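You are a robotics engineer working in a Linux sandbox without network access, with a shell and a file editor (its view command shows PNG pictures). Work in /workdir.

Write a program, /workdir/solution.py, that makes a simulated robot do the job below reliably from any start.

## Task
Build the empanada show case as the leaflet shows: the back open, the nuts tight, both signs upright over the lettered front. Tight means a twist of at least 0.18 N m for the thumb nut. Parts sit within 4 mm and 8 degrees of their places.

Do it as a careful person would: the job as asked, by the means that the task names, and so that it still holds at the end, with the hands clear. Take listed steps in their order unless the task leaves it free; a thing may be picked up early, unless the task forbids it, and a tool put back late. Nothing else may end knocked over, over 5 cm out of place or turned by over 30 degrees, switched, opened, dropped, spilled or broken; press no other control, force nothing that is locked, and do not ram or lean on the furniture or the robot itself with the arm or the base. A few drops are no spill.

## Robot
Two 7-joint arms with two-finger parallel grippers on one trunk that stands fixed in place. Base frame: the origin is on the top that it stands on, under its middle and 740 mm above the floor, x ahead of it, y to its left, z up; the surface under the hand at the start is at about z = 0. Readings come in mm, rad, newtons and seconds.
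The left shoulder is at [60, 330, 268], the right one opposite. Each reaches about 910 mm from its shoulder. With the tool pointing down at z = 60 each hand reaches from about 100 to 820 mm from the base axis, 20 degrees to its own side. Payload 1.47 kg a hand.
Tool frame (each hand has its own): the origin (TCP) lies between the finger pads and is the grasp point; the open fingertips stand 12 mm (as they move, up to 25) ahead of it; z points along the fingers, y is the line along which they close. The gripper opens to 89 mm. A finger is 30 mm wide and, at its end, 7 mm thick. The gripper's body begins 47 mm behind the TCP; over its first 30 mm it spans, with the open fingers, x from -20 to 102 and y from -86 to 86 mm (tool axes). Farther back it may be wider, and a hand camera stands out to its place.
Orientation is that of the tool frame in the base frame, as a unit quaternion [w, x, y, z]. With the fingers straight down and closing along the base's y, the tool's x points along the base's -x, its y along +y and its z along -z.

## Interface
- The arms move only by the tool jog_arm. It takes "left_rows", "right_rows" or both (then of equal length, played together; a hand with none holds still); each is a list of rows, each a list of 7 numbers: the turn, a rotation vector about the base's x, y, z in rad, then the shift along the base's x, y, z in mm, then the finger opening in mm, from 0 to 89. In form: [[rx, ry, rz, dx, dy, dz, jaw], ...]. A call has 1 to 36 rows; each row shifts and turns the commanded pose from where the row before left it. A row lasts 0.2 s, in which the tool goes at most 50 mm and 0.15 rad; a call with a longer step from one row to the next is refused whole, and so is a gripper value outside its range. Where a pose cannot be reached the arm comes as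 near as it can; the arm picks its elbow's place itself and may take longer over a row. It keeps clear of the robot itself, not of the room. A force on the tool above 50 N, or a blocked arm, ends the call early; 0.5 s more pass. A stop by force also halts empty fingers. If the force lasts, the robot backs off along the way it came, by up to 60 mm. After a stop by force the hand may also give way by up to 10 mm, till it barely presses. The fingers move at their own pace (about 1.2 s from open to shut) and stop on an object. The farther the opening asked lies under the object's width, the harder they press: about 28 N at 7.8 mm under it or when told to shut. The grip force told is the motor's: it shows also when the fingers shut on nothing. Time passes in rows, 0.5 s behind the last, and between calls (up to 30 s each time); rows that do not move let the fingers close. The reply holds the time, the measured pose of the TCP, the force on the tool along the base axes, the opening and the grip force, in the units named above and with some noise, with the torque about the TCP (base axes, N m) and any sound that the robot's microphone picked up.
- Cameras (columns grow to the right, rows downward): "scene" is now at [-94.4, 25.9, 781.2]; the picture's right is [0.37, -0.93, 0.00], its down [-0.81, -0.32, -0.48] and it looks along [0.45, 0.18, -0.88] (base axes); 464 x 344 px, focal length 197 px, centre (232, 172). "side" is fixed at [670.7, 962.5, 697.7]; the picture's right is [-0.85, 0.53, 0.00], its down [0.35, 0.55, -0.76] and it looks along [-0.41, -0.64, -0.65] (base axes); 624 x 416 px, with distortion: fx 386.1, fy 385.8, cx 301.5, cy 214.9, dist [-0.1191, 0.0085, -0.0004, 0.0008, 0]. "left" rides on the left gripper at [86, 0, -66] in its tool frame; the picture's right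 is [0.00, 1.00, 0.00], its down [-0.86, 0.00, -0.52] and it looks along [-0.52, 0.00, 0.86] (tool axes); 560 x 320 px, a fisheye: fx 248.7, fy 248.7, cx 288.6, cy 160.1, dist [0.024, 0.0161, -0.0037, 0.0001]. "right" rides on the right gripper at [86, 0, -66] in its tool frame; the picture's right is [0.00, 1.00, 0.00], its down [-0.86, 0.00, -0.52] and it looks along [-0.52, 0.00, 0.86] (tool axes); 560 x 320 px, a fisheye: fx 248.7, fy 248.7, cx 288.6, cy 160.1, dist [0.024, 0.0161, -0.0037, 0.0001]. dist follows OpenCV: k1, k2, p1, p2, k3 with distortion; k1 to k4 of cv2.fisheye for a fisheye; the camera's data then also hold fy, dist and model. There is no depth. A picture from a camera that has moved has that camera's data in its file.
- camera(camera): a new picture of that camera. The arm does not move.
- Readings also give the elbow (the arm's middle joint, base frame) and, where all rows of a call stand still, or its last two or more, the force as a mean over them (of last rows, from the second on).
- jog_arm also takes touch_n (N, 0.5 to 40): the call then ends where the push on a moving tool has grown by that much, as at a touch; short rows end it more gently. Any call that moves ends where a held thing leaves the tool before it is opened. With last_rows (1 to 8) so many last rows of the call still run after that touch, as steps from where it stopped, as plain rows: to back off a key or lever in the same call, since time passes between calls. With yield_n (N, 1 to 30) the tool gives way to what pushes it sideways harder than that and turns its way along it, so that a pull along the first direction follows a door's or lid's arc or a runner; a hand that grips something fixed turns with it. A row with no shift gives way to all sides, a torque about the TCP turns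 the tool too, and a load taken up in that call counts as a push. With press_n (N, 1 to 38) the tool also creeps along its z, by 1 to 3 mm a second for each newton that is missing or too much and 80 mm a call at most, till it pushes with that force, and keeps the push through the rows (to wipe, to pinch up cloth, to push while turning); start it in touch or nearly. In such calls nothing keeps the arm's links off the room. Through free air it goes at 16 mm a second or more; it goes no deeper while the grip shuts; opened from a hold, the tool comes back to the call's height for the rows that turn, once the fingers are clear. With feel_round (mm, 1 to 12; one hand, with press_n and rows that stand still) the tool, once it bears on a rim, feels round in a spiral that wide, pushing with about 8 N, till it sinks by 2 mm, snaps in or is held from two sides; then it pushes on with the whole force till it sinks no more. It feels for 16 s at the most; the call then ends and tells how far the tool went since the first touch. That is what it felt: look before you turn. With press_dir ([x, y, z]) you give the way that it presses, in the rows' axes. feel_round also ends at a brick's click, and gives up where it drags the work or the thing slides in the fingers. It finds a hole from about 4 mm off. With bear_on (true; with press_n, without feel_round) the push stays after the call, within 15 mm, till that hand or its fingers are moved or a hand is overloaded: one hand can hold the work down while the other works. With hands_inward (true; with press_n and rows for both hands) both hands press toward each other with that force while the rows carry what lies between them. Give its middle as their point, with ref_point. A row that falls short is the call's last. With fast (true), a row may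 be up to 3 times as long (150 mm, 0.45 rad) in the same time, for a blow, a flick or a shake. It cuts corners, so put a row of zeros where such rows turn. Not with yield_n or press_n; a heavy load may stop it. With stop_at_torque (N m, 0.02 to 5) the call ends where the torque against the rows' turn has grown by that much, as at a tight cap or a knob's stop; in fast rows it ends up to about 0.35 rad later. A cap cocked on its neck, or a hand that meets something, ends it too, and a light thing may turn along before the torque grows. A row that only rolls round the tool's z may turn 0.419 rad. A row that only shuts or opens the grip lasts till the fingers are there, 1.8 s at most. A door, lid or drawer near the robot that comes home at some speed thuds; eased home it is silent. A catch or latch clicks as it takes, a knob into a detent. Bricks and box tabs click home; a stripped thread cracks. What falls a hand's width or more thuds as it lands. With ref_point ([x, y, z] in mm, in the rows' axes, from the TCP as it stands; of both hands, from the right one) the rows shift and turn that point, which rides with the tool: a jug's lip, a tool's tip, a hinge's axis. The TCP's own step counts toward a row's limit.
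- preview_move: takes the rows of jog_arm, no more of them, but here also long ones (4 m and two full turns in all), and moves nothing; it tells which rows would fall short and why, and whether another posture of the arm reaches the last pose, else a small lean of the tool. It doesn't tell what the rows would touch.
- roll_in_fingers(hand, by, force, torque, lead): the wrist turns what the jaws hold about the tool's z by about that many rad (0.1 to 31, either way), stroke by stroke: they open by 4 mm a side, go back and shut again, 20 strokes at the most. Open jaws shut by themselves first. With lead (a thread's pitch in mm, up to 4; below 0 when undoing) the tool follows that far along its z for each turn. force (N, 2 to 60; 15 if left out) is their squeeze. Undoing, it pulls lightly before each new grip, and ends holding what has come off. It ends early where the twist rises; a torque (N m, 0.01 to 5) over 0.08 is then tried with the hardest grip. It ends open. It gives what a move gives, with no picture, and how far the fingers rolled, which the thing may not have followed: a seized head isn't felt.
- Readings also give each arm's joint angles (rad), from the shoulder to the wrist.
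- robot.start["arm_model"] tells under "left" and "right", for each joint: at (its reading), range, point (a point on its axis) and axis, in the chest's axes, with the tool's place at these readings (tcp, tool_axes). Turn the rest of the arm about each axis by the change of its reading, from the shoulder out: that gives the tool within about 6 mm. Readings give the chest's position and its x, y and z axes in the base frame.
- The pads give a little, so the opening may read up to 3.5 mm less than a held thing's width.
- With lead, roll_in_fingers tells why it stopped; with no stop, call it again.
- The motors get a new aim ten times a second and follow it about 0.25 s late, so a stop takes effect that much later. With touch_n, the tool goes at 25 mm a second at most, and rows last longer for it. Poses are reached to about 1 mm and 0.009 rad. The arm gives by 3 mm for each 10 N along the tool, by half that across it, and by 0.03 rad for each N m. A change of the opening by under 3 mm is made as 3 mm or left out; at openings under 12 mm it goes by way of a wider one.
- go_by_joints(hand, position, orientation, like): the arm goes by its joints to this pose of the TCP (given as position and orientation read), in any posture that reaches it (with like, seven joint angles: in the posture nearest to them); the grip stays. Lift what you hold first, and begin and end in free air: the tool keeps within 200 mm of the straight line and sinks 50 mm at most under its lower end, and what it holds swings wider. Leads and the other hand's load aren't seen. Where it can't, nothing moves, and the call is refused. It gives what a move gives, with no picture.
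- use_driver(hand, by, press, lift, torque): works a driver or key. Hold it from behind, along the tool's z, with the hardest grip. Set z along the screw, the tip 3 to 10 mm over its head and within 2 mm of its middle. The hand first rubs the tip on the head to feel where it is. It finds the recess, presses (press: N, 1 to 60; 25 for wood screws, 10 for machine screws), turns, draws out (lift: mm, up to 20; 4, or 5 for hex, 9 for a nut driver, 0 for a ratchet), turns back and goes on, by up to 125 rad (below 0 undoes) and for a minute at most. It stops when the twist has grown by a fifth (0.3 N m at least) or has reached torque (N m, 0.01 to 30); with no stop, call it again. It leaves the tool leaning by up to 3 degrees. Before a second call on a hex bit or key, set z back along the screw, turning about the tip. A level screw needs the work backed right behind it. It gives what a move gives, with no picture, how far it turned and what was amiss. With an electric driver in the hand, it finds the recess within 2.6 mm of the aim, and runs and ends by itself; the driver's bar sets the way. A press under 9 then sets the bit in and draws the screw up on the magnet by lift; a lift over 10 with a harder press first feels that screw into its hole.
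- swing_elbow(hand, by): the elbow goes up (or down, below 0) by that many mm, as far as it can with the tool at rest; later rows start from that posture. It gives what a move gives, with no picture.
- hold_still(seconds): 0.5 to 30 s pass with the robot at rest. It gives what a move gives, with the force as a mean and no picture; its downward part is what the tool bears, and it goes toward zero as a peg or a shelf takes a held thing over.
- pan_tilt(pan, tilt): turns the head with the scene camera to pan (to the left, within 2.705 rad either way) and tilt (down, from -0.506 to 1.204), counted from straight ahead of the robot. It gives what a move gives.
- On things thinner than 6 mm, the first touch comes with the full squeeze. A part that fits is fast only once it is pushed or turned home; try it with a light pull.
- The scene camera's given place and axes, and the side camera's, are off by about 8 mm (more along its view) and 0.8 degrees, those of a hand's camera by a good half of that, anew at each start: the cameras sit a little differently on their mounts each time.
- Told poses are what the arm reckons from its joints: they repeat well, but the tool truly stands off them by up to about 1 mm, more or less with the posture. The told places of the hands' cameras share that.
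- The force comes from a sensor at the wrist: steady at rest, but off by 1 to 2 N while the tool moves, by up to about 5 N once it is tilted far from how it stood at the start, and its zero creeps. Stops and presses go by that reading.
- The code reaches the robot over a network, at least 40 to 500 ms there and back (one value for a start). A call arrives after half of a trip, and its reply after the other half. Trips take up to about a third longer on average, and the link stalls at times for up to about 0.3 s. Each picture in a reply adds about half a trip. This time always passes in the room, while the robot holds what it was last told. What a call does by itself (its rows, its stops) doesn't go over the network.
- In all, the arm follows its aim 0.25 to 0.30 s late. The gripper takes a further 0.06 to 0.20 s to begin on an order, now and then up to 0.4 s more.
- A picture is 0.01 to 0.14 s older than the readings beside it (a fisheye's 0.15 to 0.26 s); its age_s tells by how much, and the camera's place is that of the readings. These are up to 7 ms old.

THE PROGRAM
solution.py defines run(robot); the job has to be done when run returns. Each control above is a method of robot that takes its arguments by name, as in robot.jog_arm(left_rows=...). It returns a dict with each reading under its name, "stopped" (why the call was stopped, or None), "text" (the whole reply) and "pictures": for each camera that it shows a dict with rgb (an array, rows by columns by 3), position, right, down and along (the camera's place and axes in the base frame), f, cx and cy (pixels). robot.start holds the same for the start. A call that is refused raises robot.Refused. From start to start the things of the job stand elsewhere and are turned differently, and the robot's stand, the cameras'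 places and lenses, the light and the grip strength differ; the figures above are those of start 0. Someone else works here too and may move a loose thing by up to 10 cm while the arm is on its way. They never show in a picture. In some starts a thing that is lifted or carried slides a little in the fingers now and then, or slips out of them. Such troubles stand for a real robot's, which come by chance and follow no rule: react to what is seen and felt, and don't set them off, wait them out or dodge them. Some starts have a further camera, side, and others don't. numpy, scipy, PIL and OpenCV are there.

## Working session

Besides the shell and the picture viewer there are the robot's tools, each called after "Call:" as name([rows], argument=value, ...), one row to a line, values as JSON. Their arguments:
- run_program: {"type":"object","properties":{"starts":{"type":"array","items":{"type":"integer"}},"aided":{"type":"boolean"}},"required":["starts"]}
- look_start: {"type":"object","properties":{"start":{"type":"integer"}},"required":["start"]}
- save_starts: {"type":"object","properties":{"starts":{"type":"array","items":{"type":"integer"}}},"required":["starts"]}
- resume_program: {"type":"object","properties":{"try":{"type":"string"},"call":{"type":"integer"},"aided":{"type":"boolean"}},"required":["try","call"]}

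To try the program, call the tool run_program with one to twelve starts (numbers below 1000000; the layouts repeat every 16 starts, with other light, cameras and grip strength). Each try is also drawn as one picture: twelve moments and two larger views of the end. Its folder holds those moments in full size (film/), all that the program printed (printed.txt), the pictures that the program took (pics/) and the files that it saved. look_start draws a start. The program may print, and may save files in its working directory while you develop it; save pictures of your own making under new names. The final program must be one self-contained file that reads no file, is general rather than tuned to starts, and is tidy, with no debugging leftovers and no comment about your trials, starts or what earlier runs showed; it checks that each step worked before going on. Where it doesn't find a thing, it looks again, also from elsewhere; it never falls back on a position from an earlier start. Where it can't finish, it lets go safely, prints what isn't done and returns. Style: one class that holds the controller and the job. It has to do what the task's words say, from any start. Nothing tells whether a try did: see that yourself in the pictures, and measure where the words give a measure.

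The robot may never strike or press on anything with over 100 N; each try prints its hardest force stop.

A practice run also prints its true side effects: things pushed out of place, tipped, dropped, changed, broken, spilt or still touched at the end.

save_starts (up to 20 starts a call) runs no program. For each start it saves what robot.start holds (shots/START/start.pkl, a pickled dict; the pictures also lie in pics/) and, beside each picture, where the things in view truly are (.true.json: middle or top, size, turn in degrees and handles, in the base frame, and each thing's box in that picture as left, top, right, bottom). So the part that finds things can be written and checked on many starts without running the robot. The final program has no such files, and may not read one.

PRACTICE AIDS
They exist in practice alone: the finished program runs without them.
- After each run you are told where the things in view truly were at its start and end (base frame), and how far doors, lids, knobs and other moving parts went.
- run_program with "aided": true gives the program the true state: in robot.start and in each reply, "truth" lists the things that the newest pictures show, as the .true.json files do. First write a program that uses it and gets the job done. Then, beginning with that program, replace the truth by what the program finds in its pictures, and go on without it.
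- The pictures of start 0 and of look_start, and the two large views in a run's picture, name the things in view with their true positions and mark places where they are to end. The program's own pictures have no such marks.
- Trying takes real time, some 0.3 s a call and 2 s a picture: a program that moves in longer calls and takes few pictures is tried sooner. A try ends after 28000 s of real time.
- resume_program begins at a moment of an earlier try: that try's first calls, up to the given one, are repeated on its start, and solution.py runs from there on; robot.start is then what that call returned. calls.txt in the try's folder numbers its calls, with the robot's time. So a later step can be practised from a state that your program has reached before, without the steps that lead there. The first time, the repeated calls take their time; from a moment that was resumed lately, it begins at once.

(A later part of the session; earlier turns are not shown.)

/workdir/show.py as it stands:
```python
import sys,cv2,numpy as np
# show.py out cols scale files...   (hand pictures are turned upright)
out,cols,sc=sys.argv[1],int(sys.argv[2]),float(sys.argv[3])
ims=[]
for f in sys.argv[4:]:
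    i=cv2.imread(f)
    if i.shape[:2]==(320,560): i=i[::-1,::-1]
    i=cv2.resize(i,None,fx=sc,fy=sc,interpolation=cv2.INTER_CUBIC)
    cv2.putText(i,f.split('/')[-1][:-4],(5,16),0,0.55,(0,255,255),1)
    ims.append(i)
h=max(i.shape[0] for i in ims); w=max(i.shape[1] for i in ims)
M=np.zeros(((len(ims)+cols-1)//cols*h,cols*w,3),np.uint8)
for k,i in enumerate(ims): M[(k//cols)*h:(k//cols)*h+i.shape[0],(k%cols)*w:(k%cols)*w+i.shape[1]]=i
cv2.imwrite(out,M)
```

Call:
run_program(starts=[0])

```text
start 0: the program ran to its end; ended at 190 s after 173 calls; force stops 0; side effects: none; picture: runs/003_start0/film.png
truly, at the start (base frame, mm): show case base middle [400.0, 195.0, 84.0], turned -93.0 degrees; tea light middle [331.0, 29.0, 8.0], turned -100.0 degrees; tea light middle [449.0, 29.0, 8.0], turned -87.0 degrees; warming tray middle [391.0, -110.0, 10.0], turned -112.0 degrees; slotted post middle [130.0, -38.0, 68.0], turned -79.0 degrees; slotted post middle [141.0, -97.0, 68.0], turned -79.0 degrees; slotted post middle [152.0, -156.0, 68.0], turned -79.0 degrees; slotted post middle [164.0, -215.0, 68.0], turned -79.0 degrees; long pane middle [208.0, 504.0, 67.0], turned -121.0 degrees; short pane middle [146.0, 488.0, 67.0], turned -121.0 degrees; short pane middle [154.0, 589.0, 67.0], turned -121.0 degrees; show case roof middle [456.0, 511.0, 17.0], turned -103.0 degrees; black flavour sign middle [189.0, 78.0, 30.0], turned -63.0 degrees; yellow flavour sign middle [232.0, 100.0, 30.0], turned -63.0 degrees; thumb nut middle [102.0, 246.0, 7.0], turned -112.0 degrees; thumb nut middle [252.0, 221.0, 7.0], turned -89.0 degrees
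truly, at the end (base frame, mm): show case base middle [400.0, 195.0, 84.0], turned -93.0 degrees; tea light middle [331.0, 29.0, 8.0], turned -100.0 degrees; tea light middle [449.0, 29.0, 8.0], turned -87.0 degrees; warming tray middle [391.0, -110.0, 10.0], turned -112.0 degrees; slotted post middle [129.0, 61.0, 68.0], turned -68.0 degrees; slotted post middle [151.0, 5.0, 68.0], turned -91.0 degrees; slotted post middle [173.0, -51.0, 68.0], turned -68.0 degrees; slotted post middle [195.0, -106.0, 68.0], turned -82.0 degrees; long pane middle [208.0, 504.0, 67.0], turned -121.0 degrees; short pane middle [146.0, 488.0, 67.0], turned -121.0 degrees; short pane middle [154.0, 589.0, 67.0], turned -121.0 degrees; show case roof middle [456.0, 511.0, 17.0], turned -103.0 degrees; black flavour sign middle [189.0, 78.0, 30.0], turned -63.0 degrees; yellow flavour sign middle [232.0, 100.0, 30.0], turned -63.0 degrees; thumb nut middle [102.0, 246.0, 7.0], turned -112.0 degrees; thumb nut middle [252.0, 221.0, 7.0], turned -89.0 degrees
 [-0.3, 0.2, 0.0] w 88.8 [ 0.47 -0.54 -0.53  2.26 -0.27  1.37  1.63]
l [400. 280. 266.] -90 0 err [-1.6 -0.5  0.2] [0.32 0.32 0.08] F [0.2, 0.0, 0.0] w 88.8 [ 0.57 -0.49 -0.35  2.36 -0.18  1.25  1.89]
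l [460. 255. 266.] -135 0 err [-1.8 -0.4  0. ] [0.12 0.3  0.03] F [0.2, 0.2, 0.1] w 88.8 [ 0.72 -0.27 -0.48  2.17 -0.13  1.22  1.09]
l [485. 195. 266.] -180 0 err [-1.2 -0.4  0. ] [ 0.23  0.11 -0.  ] F [-0.1, 0.1, -0.3] w 88.8 [ 0.83 -0.12 -0.49  2.04 -0.06  1.2   0.36]
l [385. 195. 272.] -180 -25 err [-1.2 -0.2 -0.3] [-0.11 -0.07 -0.02] F [0.4, -0.2, -0.1] w 88.8 [ 0.77 -0.77 -0.23  2.67 -0.5   0.91  0.82]
l [460. 135. 266.] -225 0 err [-0.8  0.1  0.9] [-0.04 -0.11 -0.13] F [0.0, -0.1, -0.2] w 88.8 [ 1.15 -0.14 -0.65  2.05 -0.09  1.2  -0.26]
l [400. 110. 266.] -270 0 err [-1.7 -0.6  0.3] [ 0.08 -0.24 -0.16] F [-0.1, -0.2, 0.0] w 88.8 [ 1.28 -0.31 -0.63  2.18 -0.2   1.22 -0.83]
l [252. 221. 250.] -180 0 err [-0.8  0.5  0. ] [ 0.   -0.34 -0.  ] F [-0.1, -0.2, 0.0] w 88.8 [ 0.79 -0.97 -0.19  2.7  -0.16  1.41  0.7 ]
l [252. 221. 200.] -90 0 err [-0.4  0.1  0.5] [0.16 0.16 0.16] F [0.2, -0.1, 0.0] w 88.8 [ 0.35 -0.94  0.14  2.83  0.12  1.25  1.97]
l [252. 221.  60.] -90 0 err [-1.4  0.7  0.4] [0.24 0.41 0.16] F [0.2, 0.0, -0.3] w 88.8 [ 0.36 -0.59  0.23  3.1   0.21  0.64  1.96]
l [252. 221. 200.] -90 0 err [-1.   0.2  0.5] [ 0.   -0.16  0.08] F [-0.1, -0.1, -0.3] w 88.8 [ 0.34 -0.95  0.15  2.83  0.13  1.25  1.96]
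l [252. 221. 200.] -90 0 err [-1.1  0.1  0.2] [0.08 0.08 0.16] F [0.0, 0.0, -0.2] w 60.0 [ 0.34 -0.95  0.15  2.83  0.13  1.25  1.96]
l [252. 221. 200.] -90 0 err [-1.1  0.1  0.2] [0.08 0.08 0.16] F [-0.1, -0.1, -0.2] w 60.0 [ 0.34 -0.95  0.15  2.83  0.13  1.25  1.96]
l [252. 221. 200.] -90 0 err [-1.1  0.1  0.1] [0.08 0.08 0.16] F [0.0, -0.3, -0.1] w 30.0 [ 0.34 -0.95  0.15  2.83  0.13  1.25  1.96]
l [252. 221. 200.] -90 0 err [-1.1  0.1  0.1] [0.08 0.08 0.16] F [-0.1, 0.0, -0.3] w 30.0 [ 0.34 -0.95  0.15  2.83  0.13  1.25  1.96]
l [252. 221. 200.] -90 0 err [-1.1  0.1  0.1] [0.08 0.08 0.16] F [0.0, 0.0, -0.2] w 10.0 [ 0.34 -0.95  0.15  2.83  0.13  1.25  1.96]
l [252. 221. 200.] -90 0 err [-1.1  0.1  0.1] [0.08 0.08 0.16] F [-0.2, -0.2, 0.0] w 10.0 [ 0.34 -0.95  0.15  2.83  0.13  1.25  1.96]
l [252. 221. 200.] -90 0 err [-1.1  0.1  0.1] [0.08 0.08 0.16] F [-0.2, -0.1, -0.2] w 0.0 [ 0.34 -0.95  0.15  2.83  0.13  1.25  1.96]
l [252. 221. 200.] -90 0 err [-1.1  0.1  0.1] [0.08 0.08 0.16] F [-0.3, 0.0, -0.3] w 0.0 [ 0.34 -0.95  0.15  2.83  0.13  1.25  1.96]
```

```bash
cd /workdir; head -62 runs/003_start0/printed.txt | cut -c1-170; cd runs/003_start0;  python3 ../../show.py ../../v/a.png 2 1.7 post0.png post1.png post2.png post3.png sign1.png sign3.png
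```

```text
l [350. 560. 360.] 0 0 err [-0.3  0.   0.4] [-0.11  0.    0.  ] F [0.2, 0.4, -0.1] w 88.8 [-0.7  -0.36  0.03  2.02  0.01  1.48  2.46]
r [400. 100. 300.] 0 0 err [-0.3 -0.6  0.4] [ 0.11 -0.11 -0.11] F [0.0, 0.1, 0.3] w 88.8 [ 0.79  0.24  0.13  1.54 -0.03  1.36 -2.22]
dict_keys(['stopped', 'text', 'taken', 'pictures'])
r [400. 100. 300.] 0 0 err [-0.2  0.1 -0.1] [ 0.   -0.11 -0.11] F [0.0, 0.2, 0.0] w 88.8 [ 0.79  0.24  0.13  1.53 -0.03  1.37 -2.22]
r [400. 100. 300.] 0 0 err [-0.2  0.  -0.1] [ 0.   -0.11 -0.11] F [-0.1, 0.3, 0.1] w 88.8 [ 0.79  0.24  0.13  1.53 -0.03  1.37 -2.22]
r [400. 100. 300.] 0 0 err [-0.2  0.  -0.1] [ 0.   -0.11 -0.11] F [-0.1, 0.2, 0.0] w 88.8 [ 0.79  0.24  0.13  1.53 -0.03  1.37 -2.22]
r [400. 100. 300.] 0 0 err [-0.5  0.  -0.1] [ 0.   -0.11 -0.11] F [-0.1, 0.2, 0.0] w 88.8 [ 0.79  0.24  0.13  1.53 -0.03  1.37 -2.22]
r [400. 100. 300.] 0 0 err [-0.5 -0.3 -0.1] [ 0.   -0.11 -0.11] F [0.0, 0.3, 0.0] w 88.8 [ 0.79  0.24  0.13  1.53 -0.03  1.37 -2.22]
r [400. 100. 300.] 0 0 err [-0.5 -0.3 -0.3] [ 0.   -0.11 -0.11] F [-0.1, 0.2, 0.0] w 88.8 [ 0.79  0.24  0.13  1.53 -0.03  1.37 -2.22]
r [399. 100. 300.] 0 0 err [ 0.5 -0.3 -0.4] [ 0.   -0.11 -0.11] F [0.0, 0.2, 0.0] w 88.8 [ 0.79  0.24  0.13  1.53 -0.03  1.37 -2.22]
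r [315. 195. 266.] 0 0 err [-0.5  0.3 -0.1] [-0.11 -0.11 -0.23] F [0.3, 0.2, 0.0] w 88.8 [ 0.95  0.39  0.21  1.44 -0.08  1.33 -1.97]
r [262. 195. 237.] 0 15 err [-0.5  0.3 -0.3] [ 0.21 -0.06  0.14] F [-0.1, 0.2, 0.1] w 88.8 [ 1.1   0.25  0.22  1.74 -0.34  1.11 -1.68]
r [340. 255. 266.] -45 0 err [-76.1 -59.1 -28.7] [ -5.79 -13.66  43.84] F [-0.3, 0.2, -0.1] w 88.8 [ 1.1   0.26  0.22  1.72 -0.34  1.13 -1.68]
   TEXT ['right hand out of reach, approached as far as the arm can: row 1 (row 1: the arm would meet the other arm; short by 15.0 mm and 0.122 rad)']
r [400. 280. 266.] -90 0 err [-136.4  -84.   -28.8] [-11.43 -11.25  88.56] F [-0.3, 0.3, -0.1] w 88.8 [ 1.1   0.26  0.22  1.72 -0.34  1.13 -1.68]
   TEXT ['right hand out of reach, approached as far as the arm can: row 1 (row 1: the arm would meet the other arm; short by 11.0 mm and 0.122 rad)']
r [400. 199. 272.] -90 -20 err [-136.7  -83.9  -29. ] [-11.48 -41.2   79.25] F [-0.1, 0.1, -0.3] w 88.8 [ 1.   -0.2   0.16  2.37 -0.13  0.56 -1.81]
r [460. 255. 266.] -135 0 err [-136.6  -83.8  -29.2] [-16.24   0.3   88.42] F [-0.2, 0.2, -0.2] w 88.8 [ 1.05  0.41  0.17  1.47 -0.3   1.38 -1.06]
r [485. 195. 266.] -180 0 err [-136.2  -83.9  -29.5] [-11.45  11.58  88.57] F [-0.2, 0.3, -0.2] w 88.8 [ 0.99  0.38  0.07  1.49 -0.15  1.5  -0.47]
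r [385. 195. 272.] -180 -25 err [-135.5  -84.1  -28.6] [-47.64  11.53  75.04] F [0.0, 0.6, -0.1] w 88.8 [ 1.24  0.15  0.15  1.85 -0.49  1.37  0.06]
r [460. 135. 266.] -225 0 err [-136.2  -83.1  -28.4] [-0.01 16.27 88.54] F [-0.1, 0.3, -0.2] w 88.8 [ 0.95  0.18 -0.01  1.76  0.04  1.46  0.16]
r [400. 110. 266.] -270 0 err [-136.2  -84.2  -28.8] [11.33 11.33 88.33] F [0.1, 0.2, 0.0] w 88.8 [ 0.95 -0.09 -0.01  2.1   0.21  1.28  0.89]
r [400. 195. 300.] -90 0 err [-135.5  -84.5  -28.5] [-11.53 -11.17  88.9 ] F [-0.2, 0.0, -0.1] w 88.8 [ 1.   -0.04  0.23  1.99 -0.26  1.12 -1.79]
r [380. 195. 250.] -3 0 err [-135.7  -83.6  -27.7] [ 10.77 -12.    88.72] F [-0.3, 0.0, -0.4] w 88.8 [ 2.56 -0.53 -1.29  2.24 -0.59  0.88 -3.06]
r [380. 195. 120.] -3 0 err [-135.9  -84.9  -28.3] [ 10.63 -11.86  88.49] F [0.3, -0.1, -0.3] w 88.8 [ 2.9  -0.7  -1.75  2.33 -1.03  0.67 -2.79]
r [380. 195. 250.] -3 0 err [-135.4  -84.8  -28.1] [ 10.76 -12.    88.56] F [0.4, -0.1, -0.4] w 88.8 [ 2.65 -0.7  -1.31  2.22 -0.78  0.99 -2.93]
r [400. 230. 250.] -93 0 err [-135.3  -84.1  -27.8] [-11.99 -10.85  88.55] F [0.0, 0.1, -0.3] w 88.8 [ 2.4   0.31 -1.24  1.96  0.06  1.   -1.92]
r [400. 230. 120.] -93 0 err [-135.3  -84.7  -27.7] [-12.   -10.86  88.66] F [-0.3, 0.2, 0.0] w 88.8 [ 2.18  0.53 -0.99  2.1   0.29  0.69 -2.02]
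r [400. 230. 250.] -93 0 err [-135.4  -84.   -27.5] [-11.82 -11.04  88.66] F [-0.2, 0.4, -0.4] w 88.8 [ 2.4   0.3  -1.24  1.96  0.06  1.   -1.92]
r [ 350. -100.  250.] 0 0 err [-135.6  -83.7  -28.1] [ 11.33 -11.72  88.89] F [-0.3, 0.2, 0.1] w 88.8 [ 1.89 -1.84 -0.71  2.82 -0.83  1.82 -3.06]
r [ 389. -109.   89.] -22 0 err [-136.3  -84.9  -27.4] [  6.1  -14.68  88.71] F [-0.3, 0.2, -0.1] w 88.8 [ 1.32 -1.69 -1.51  3.1  -1.54  1.45 -3.03]
r [ 392. -108.   89.] -112 0 err [-135.8  -84.1  -27.6] [-14.84  -6.47  88.92] F [-0.4, -0.5, 0.1] w 88.8 [ 1.86 -1.51 -1.31  3.01 -1.52  1.68 -1.02]
r [402. -83.  84.] -112 20 err [-135.6  -84.4  -27.5] [-3.08 22.46 87.56] F [-0.7, -0.9, 0.5] w 88.8 [ 2.4  -1.29 -1.44  2.65 -1.29  1.81 -0.89]
r [ 350. -100.  250.] -90 0 err [-135.8  -84.8  -28.3] [-11.71 -11.89  88.63] F [-0.2, 0.3, -0.6] w 88.8 [ 2.18 -1.62 -0.6   2.8  -0.9   1.99 -1.24]
r [188. 133. 186.] -63 0 err [-108.  -125.2  -17.1] [ -6.21 -14.94  83.76] F [0.1, 0.0, -0.3] w 88.8 [ 2.83 -0.87 -1.02  2.58 -1.01  1.35 -1.12]
   TEXT ["right hand out of reach, approached as far as the arm can: row 6 (row 6: the arm would meet the robot's body; short by 9.0 mm and 0.017 rad)"]
r [209.  92. 109.] -63 0 err [-107.9 -125.1  -17. ] [ -5.61 -15.18  84.12] F [-0.3, -0.1, -0.2] w 88.8 [ 2.65 -0.85 -1.14  2.81 -1.19  1.13 -1.09]
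r [230.  90. 250.] -63 0 err [-108.5 -125.6  -17.5] [ -5.5  -15.25  84.23] F [0.0, 0.4, -0.3] w 88.8 [ 2.56 -1.04 -0.75  2.6  -0.88  1.53 -1.31]
r [253. 112. 186.] -153 0 err [-107.1 -125.6  -16.5] [-15.     5.33  83.79] F [-0.4, 0.0, -0.1] w 88.8 [ 2.49 -0.46 -1.02  2.41 -0.5   1.28 -0.15]
r [212.  91. 109.] -153 0 err [-107.6 -125.8  -17. ] [-15.41   5.37  83.86] F [0.4, 0.5, 0.3] w 88.8 [ 2.57 -0.33 -1.08  2.6  -0.48  1.01 -0.07]
r [230.  90. 250.] -153 0 err [-107.7 -126.2  -16.5] [-15.     5.33  83.95] F [-0.2, -0.1, -0.4] w 88.8 [ 2.44 -0.62 -0.81  2.36 -0.48  1.52 -0.07]
r [167.  68. 186.] 27 0 err [-109.1 -126.4  -17.6] [15.04 -5.46 84.2 ] F [0.0, -0.1, -0.2] w 88.8 [ 2.66 -1.63 -0.98  2.87 -1.13  1.55 -2.67]
r [208.  89. 109.] 27 0 err [-108.6 -126.5  -18.2] [15.01 -5.34 84.04] F [-0.8, -0.4, -0.3] w 88.8 [ 2.52 -1.66 -1.37  2.88 -1.47  1.46 -2.83]
r [230.  90. 250.] 27 0 err [-108.6 -126.9  -17.3] [14.95 -5.61 84.04] F [0.2, -0.1, -0.4] w 88.8 [ 2.66 -1.58 -0.87  2.63 -1.01  1.65 -2.85]
r [149. -95. 190.] 11 0 err [-71.7 -43.1   8.9] [13.63 -9.36 90.89] F [0.1, 0.3, -0.3] w 88.8 [ 2.4  -1.84 -0.62  2.98 -0.78  1.74 -2.67]
   TEXT ["right hand out of reach, approached as far as the arm can: row 3 (row 3: the arm would meet the robot's body; short by 11.0 mm and 0.017 rad)"]
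r [ 143. -105.  190.] -79 0 err [-65.2 -33.3   9. ] [  -4.3    22.28 -176.96] F [0.1, 0.2, -0.2] w 88.8 [ 2.4  -1.83 -0.62  2.98 -0.78  1.74 -2.67]
   TEXT ["right hand out of reach, approached as far as the arm can: row 1 (row 1: the arm would meet the robot's body; short by 1.0 mm and 0.122 rad)"]
r [133. -99. 190.] -169 0 err [-55.4 -39.8   9. ] [  9.05  13.39 -87.87] F [0.1, 0.2, -0.3] w 88.8 [ 2.4  -1.83 -0.62  2.98 -0.78  1.74 -2.67]
   TEXT ["right hand out of reach, approached as far as the arm can: row 1 (row 1: the arm would meet the robot's body; short by 1.0 mm and 0.122 rad)"]
r [ 108. -103.  181.] -169 -25 err [-31.3 -35.3  18.4] [ 24.12  36.41 -84.5 ] F [0.1, 0.0, -0.3] w 88.8 [ 2.4  -1.83 -0.62  2.98 -0.78  1.74 -2.67]
   TEXT ["right hand out of reach, approached as far as the arm can: row 1 (row 1: the arm would meet the robot's body; short by 6.0 mm and 0.105 rad)"]
r [ 350. -200.  300.] -90 0 err [-211.6   36.9  -68.9] [ -13.18   16.88 -146.6 ] F [0.0, 0.2, -0.3] w 88.8 [ 2.49 -2.02 -0.66  2.73 -0.75  2.06 -3.06]
   TEXT ['right hand out of reach, approached as far as the arm can: row 3 (row 3: joint 2, 7 at its end (1 is at the shoulder); short by 5.0 mm and 0.017 rad)']
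l [128. 545. 236.] -31 0 err [-0.2 -0.1 -0.1] [-0.22  0.06 -0.1 ] F [-0.1, 0.1, 0.4] w 88.8 [-0.79 -0.99 -0.36  2.71 -0.3   1.4   1.66]
l [158. 567. 236.] -76 0 err [-0.5 -0.4 -0.2] [ 0.14  0.18 -0.1 ] F [0.2, 0.2, 0.1] w 88.8 [-0.52 -0.91 -0.51  2.64 -0.41  1.37  1.06]
l [195. 562. 236.] -121 0 err [ 0.6 -0.2 -0. ] [0.04 0.16 0.08] F [-0.3, 0.1, -0.2] w 88.8 [-0.25 -0.92 -0.61  2.61 -0.48  1.38  0.48]
l [159. 501. 242.] -121 -25 err [ 0.1  0.2 -0.5] [0.39 0.12 0.03] F [0.5, -0.3, 0.0] w 88.8 [-0.49 -1.75 -0.29  3.02 -0.51  1.48  0.48]
l [212. 495. 236.] -211 0 err [-0.4  0.4  0.2] [ 0.14  0.08 -0.1 ] F [-0.1, -0.2, -0.4] w 88.8 [ 0.25 -1.31 -0.68  2.67 -0.66  1.68 -0.59]
l [255. 469. 210.] -211 20 err [-0.6  0.2  0.2] [ 0.31 -0.01 -0.03] F [0.2, 0.2, -0.2] w 88.8 [ 0.48 -0.84 -0.67  2.6  -0.64  1.62 -0.38]
l [400. 510. 300.] -180 0 err [0.3 0.8 0.6] [-0.23  0.11 -0.11] F [0.4, 0.0, -0.1] w 88.8 [ 0.56 -0.52 -0.84  2.13 -0.39  1.39 -0.14]
l [473. 507. 115.] -193 0 err [-0.7  1.2  1. ] [-0.09  0.24  0.03] F [0.4, 0.0, 0.1] w 88.8 [ 0.78  0.27 -1.21  2.26  0.34  0.81 -0.89]
```

View /workdir/v/a.png

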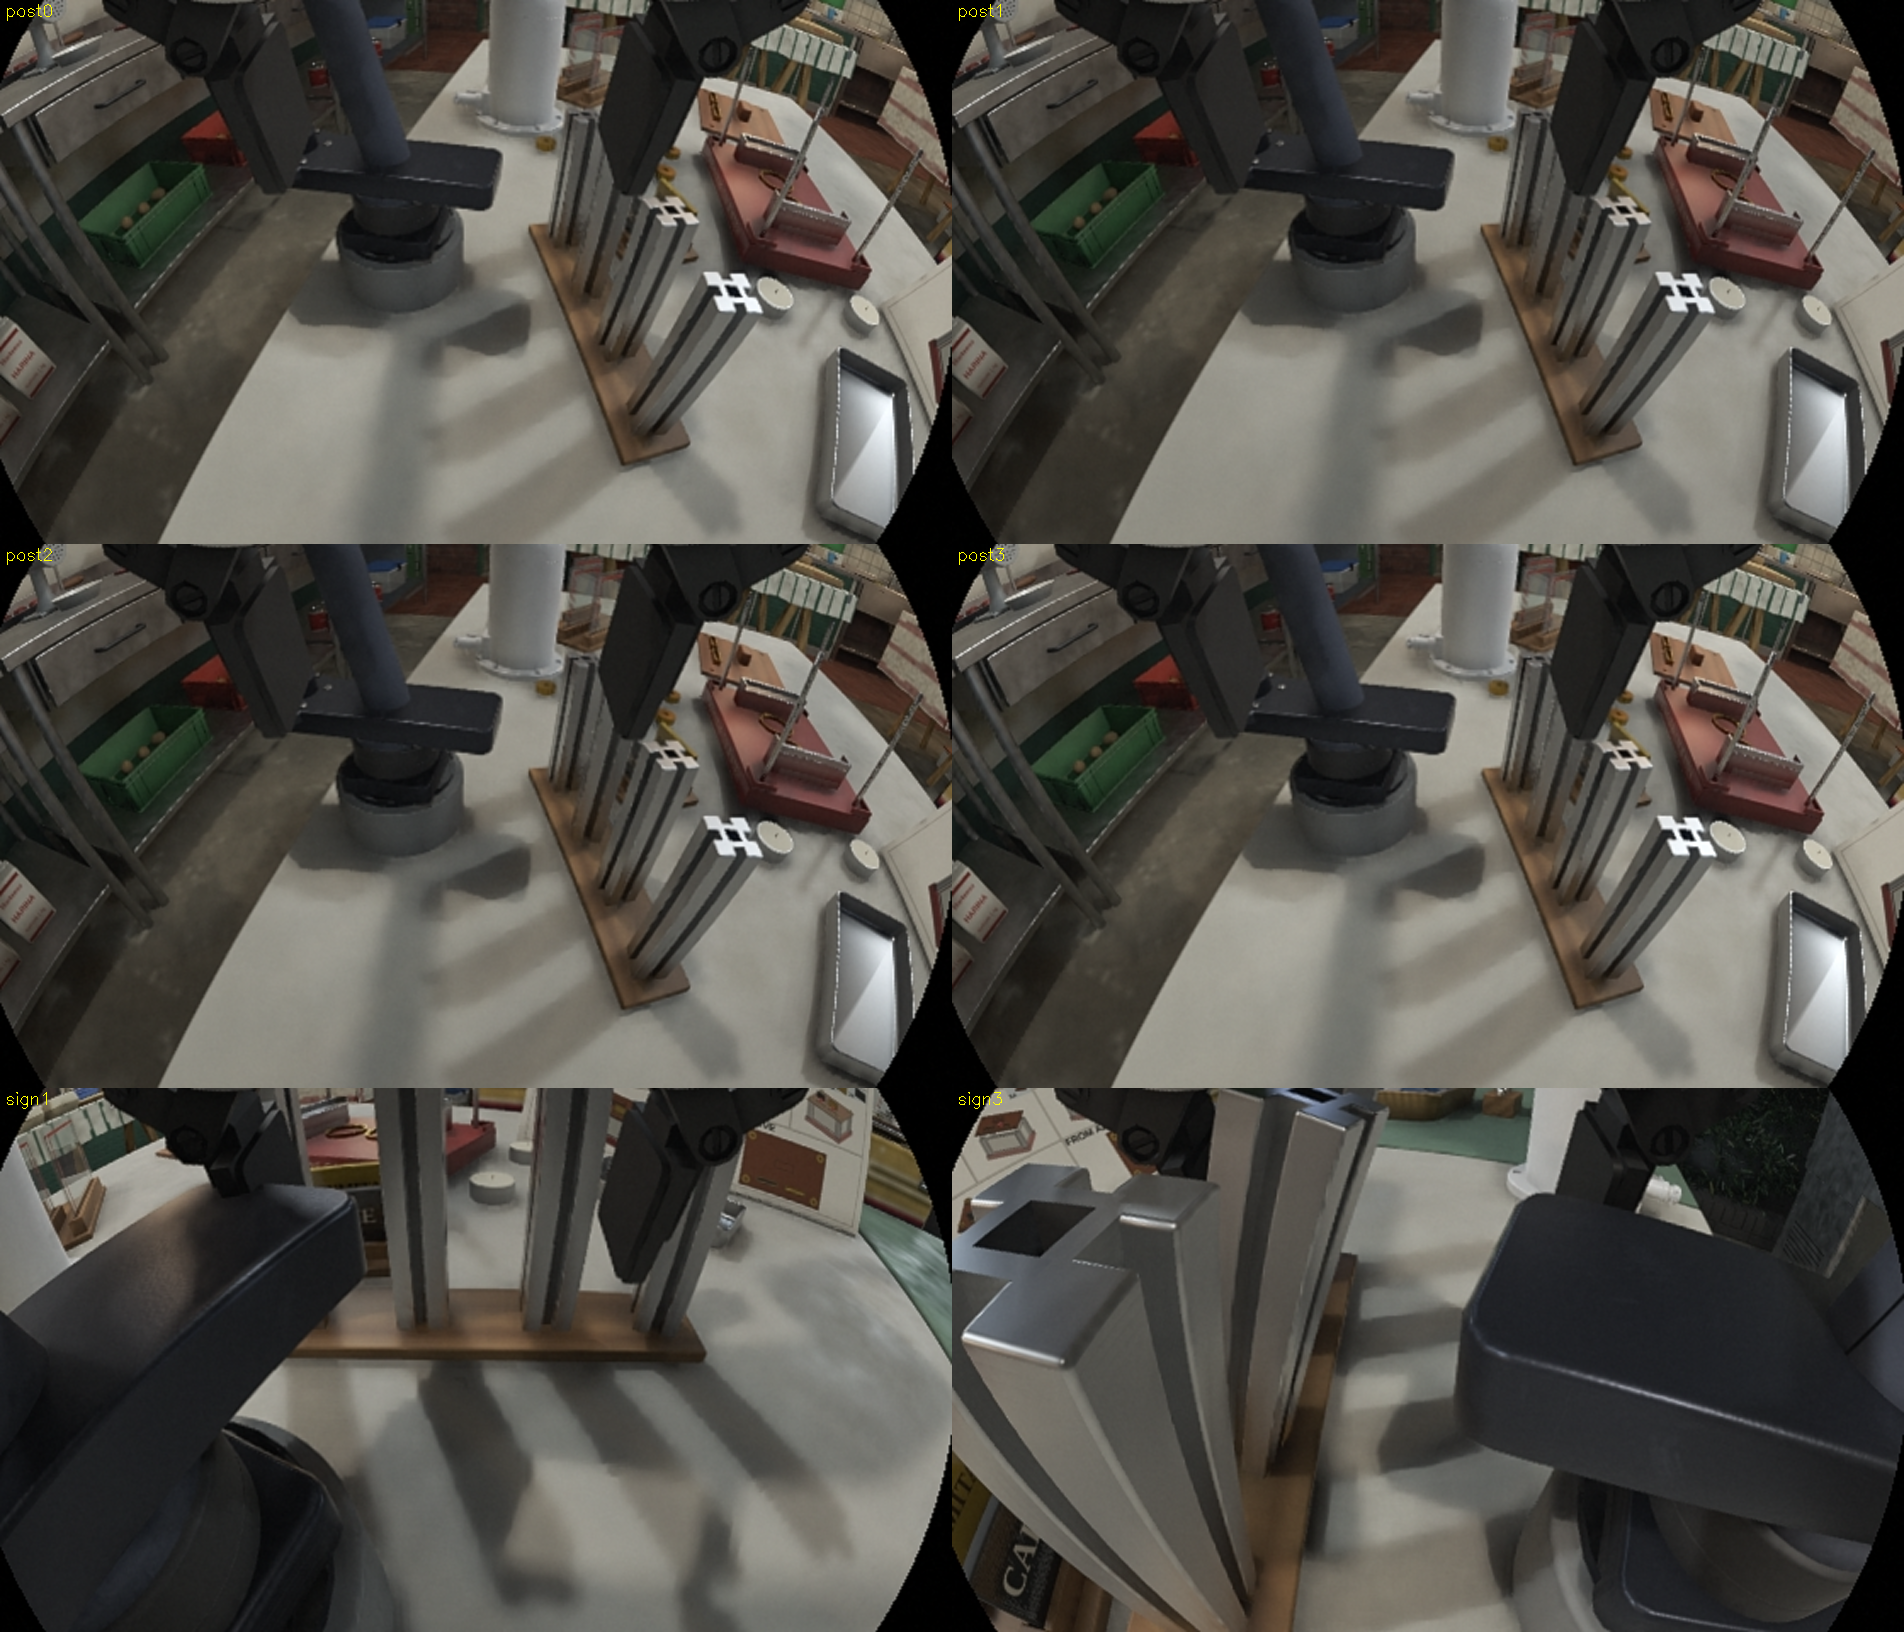

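```bash
cd /workdir/runs/003_start0;  python3 ../../show.py ../../v/a.png 2 1.7 pane[0-5].png;  python3 ../../show.py ../../v/b.png 2 1.7 roof[0134].png nut1.png jaw0.png
```

```text
(no output)
```

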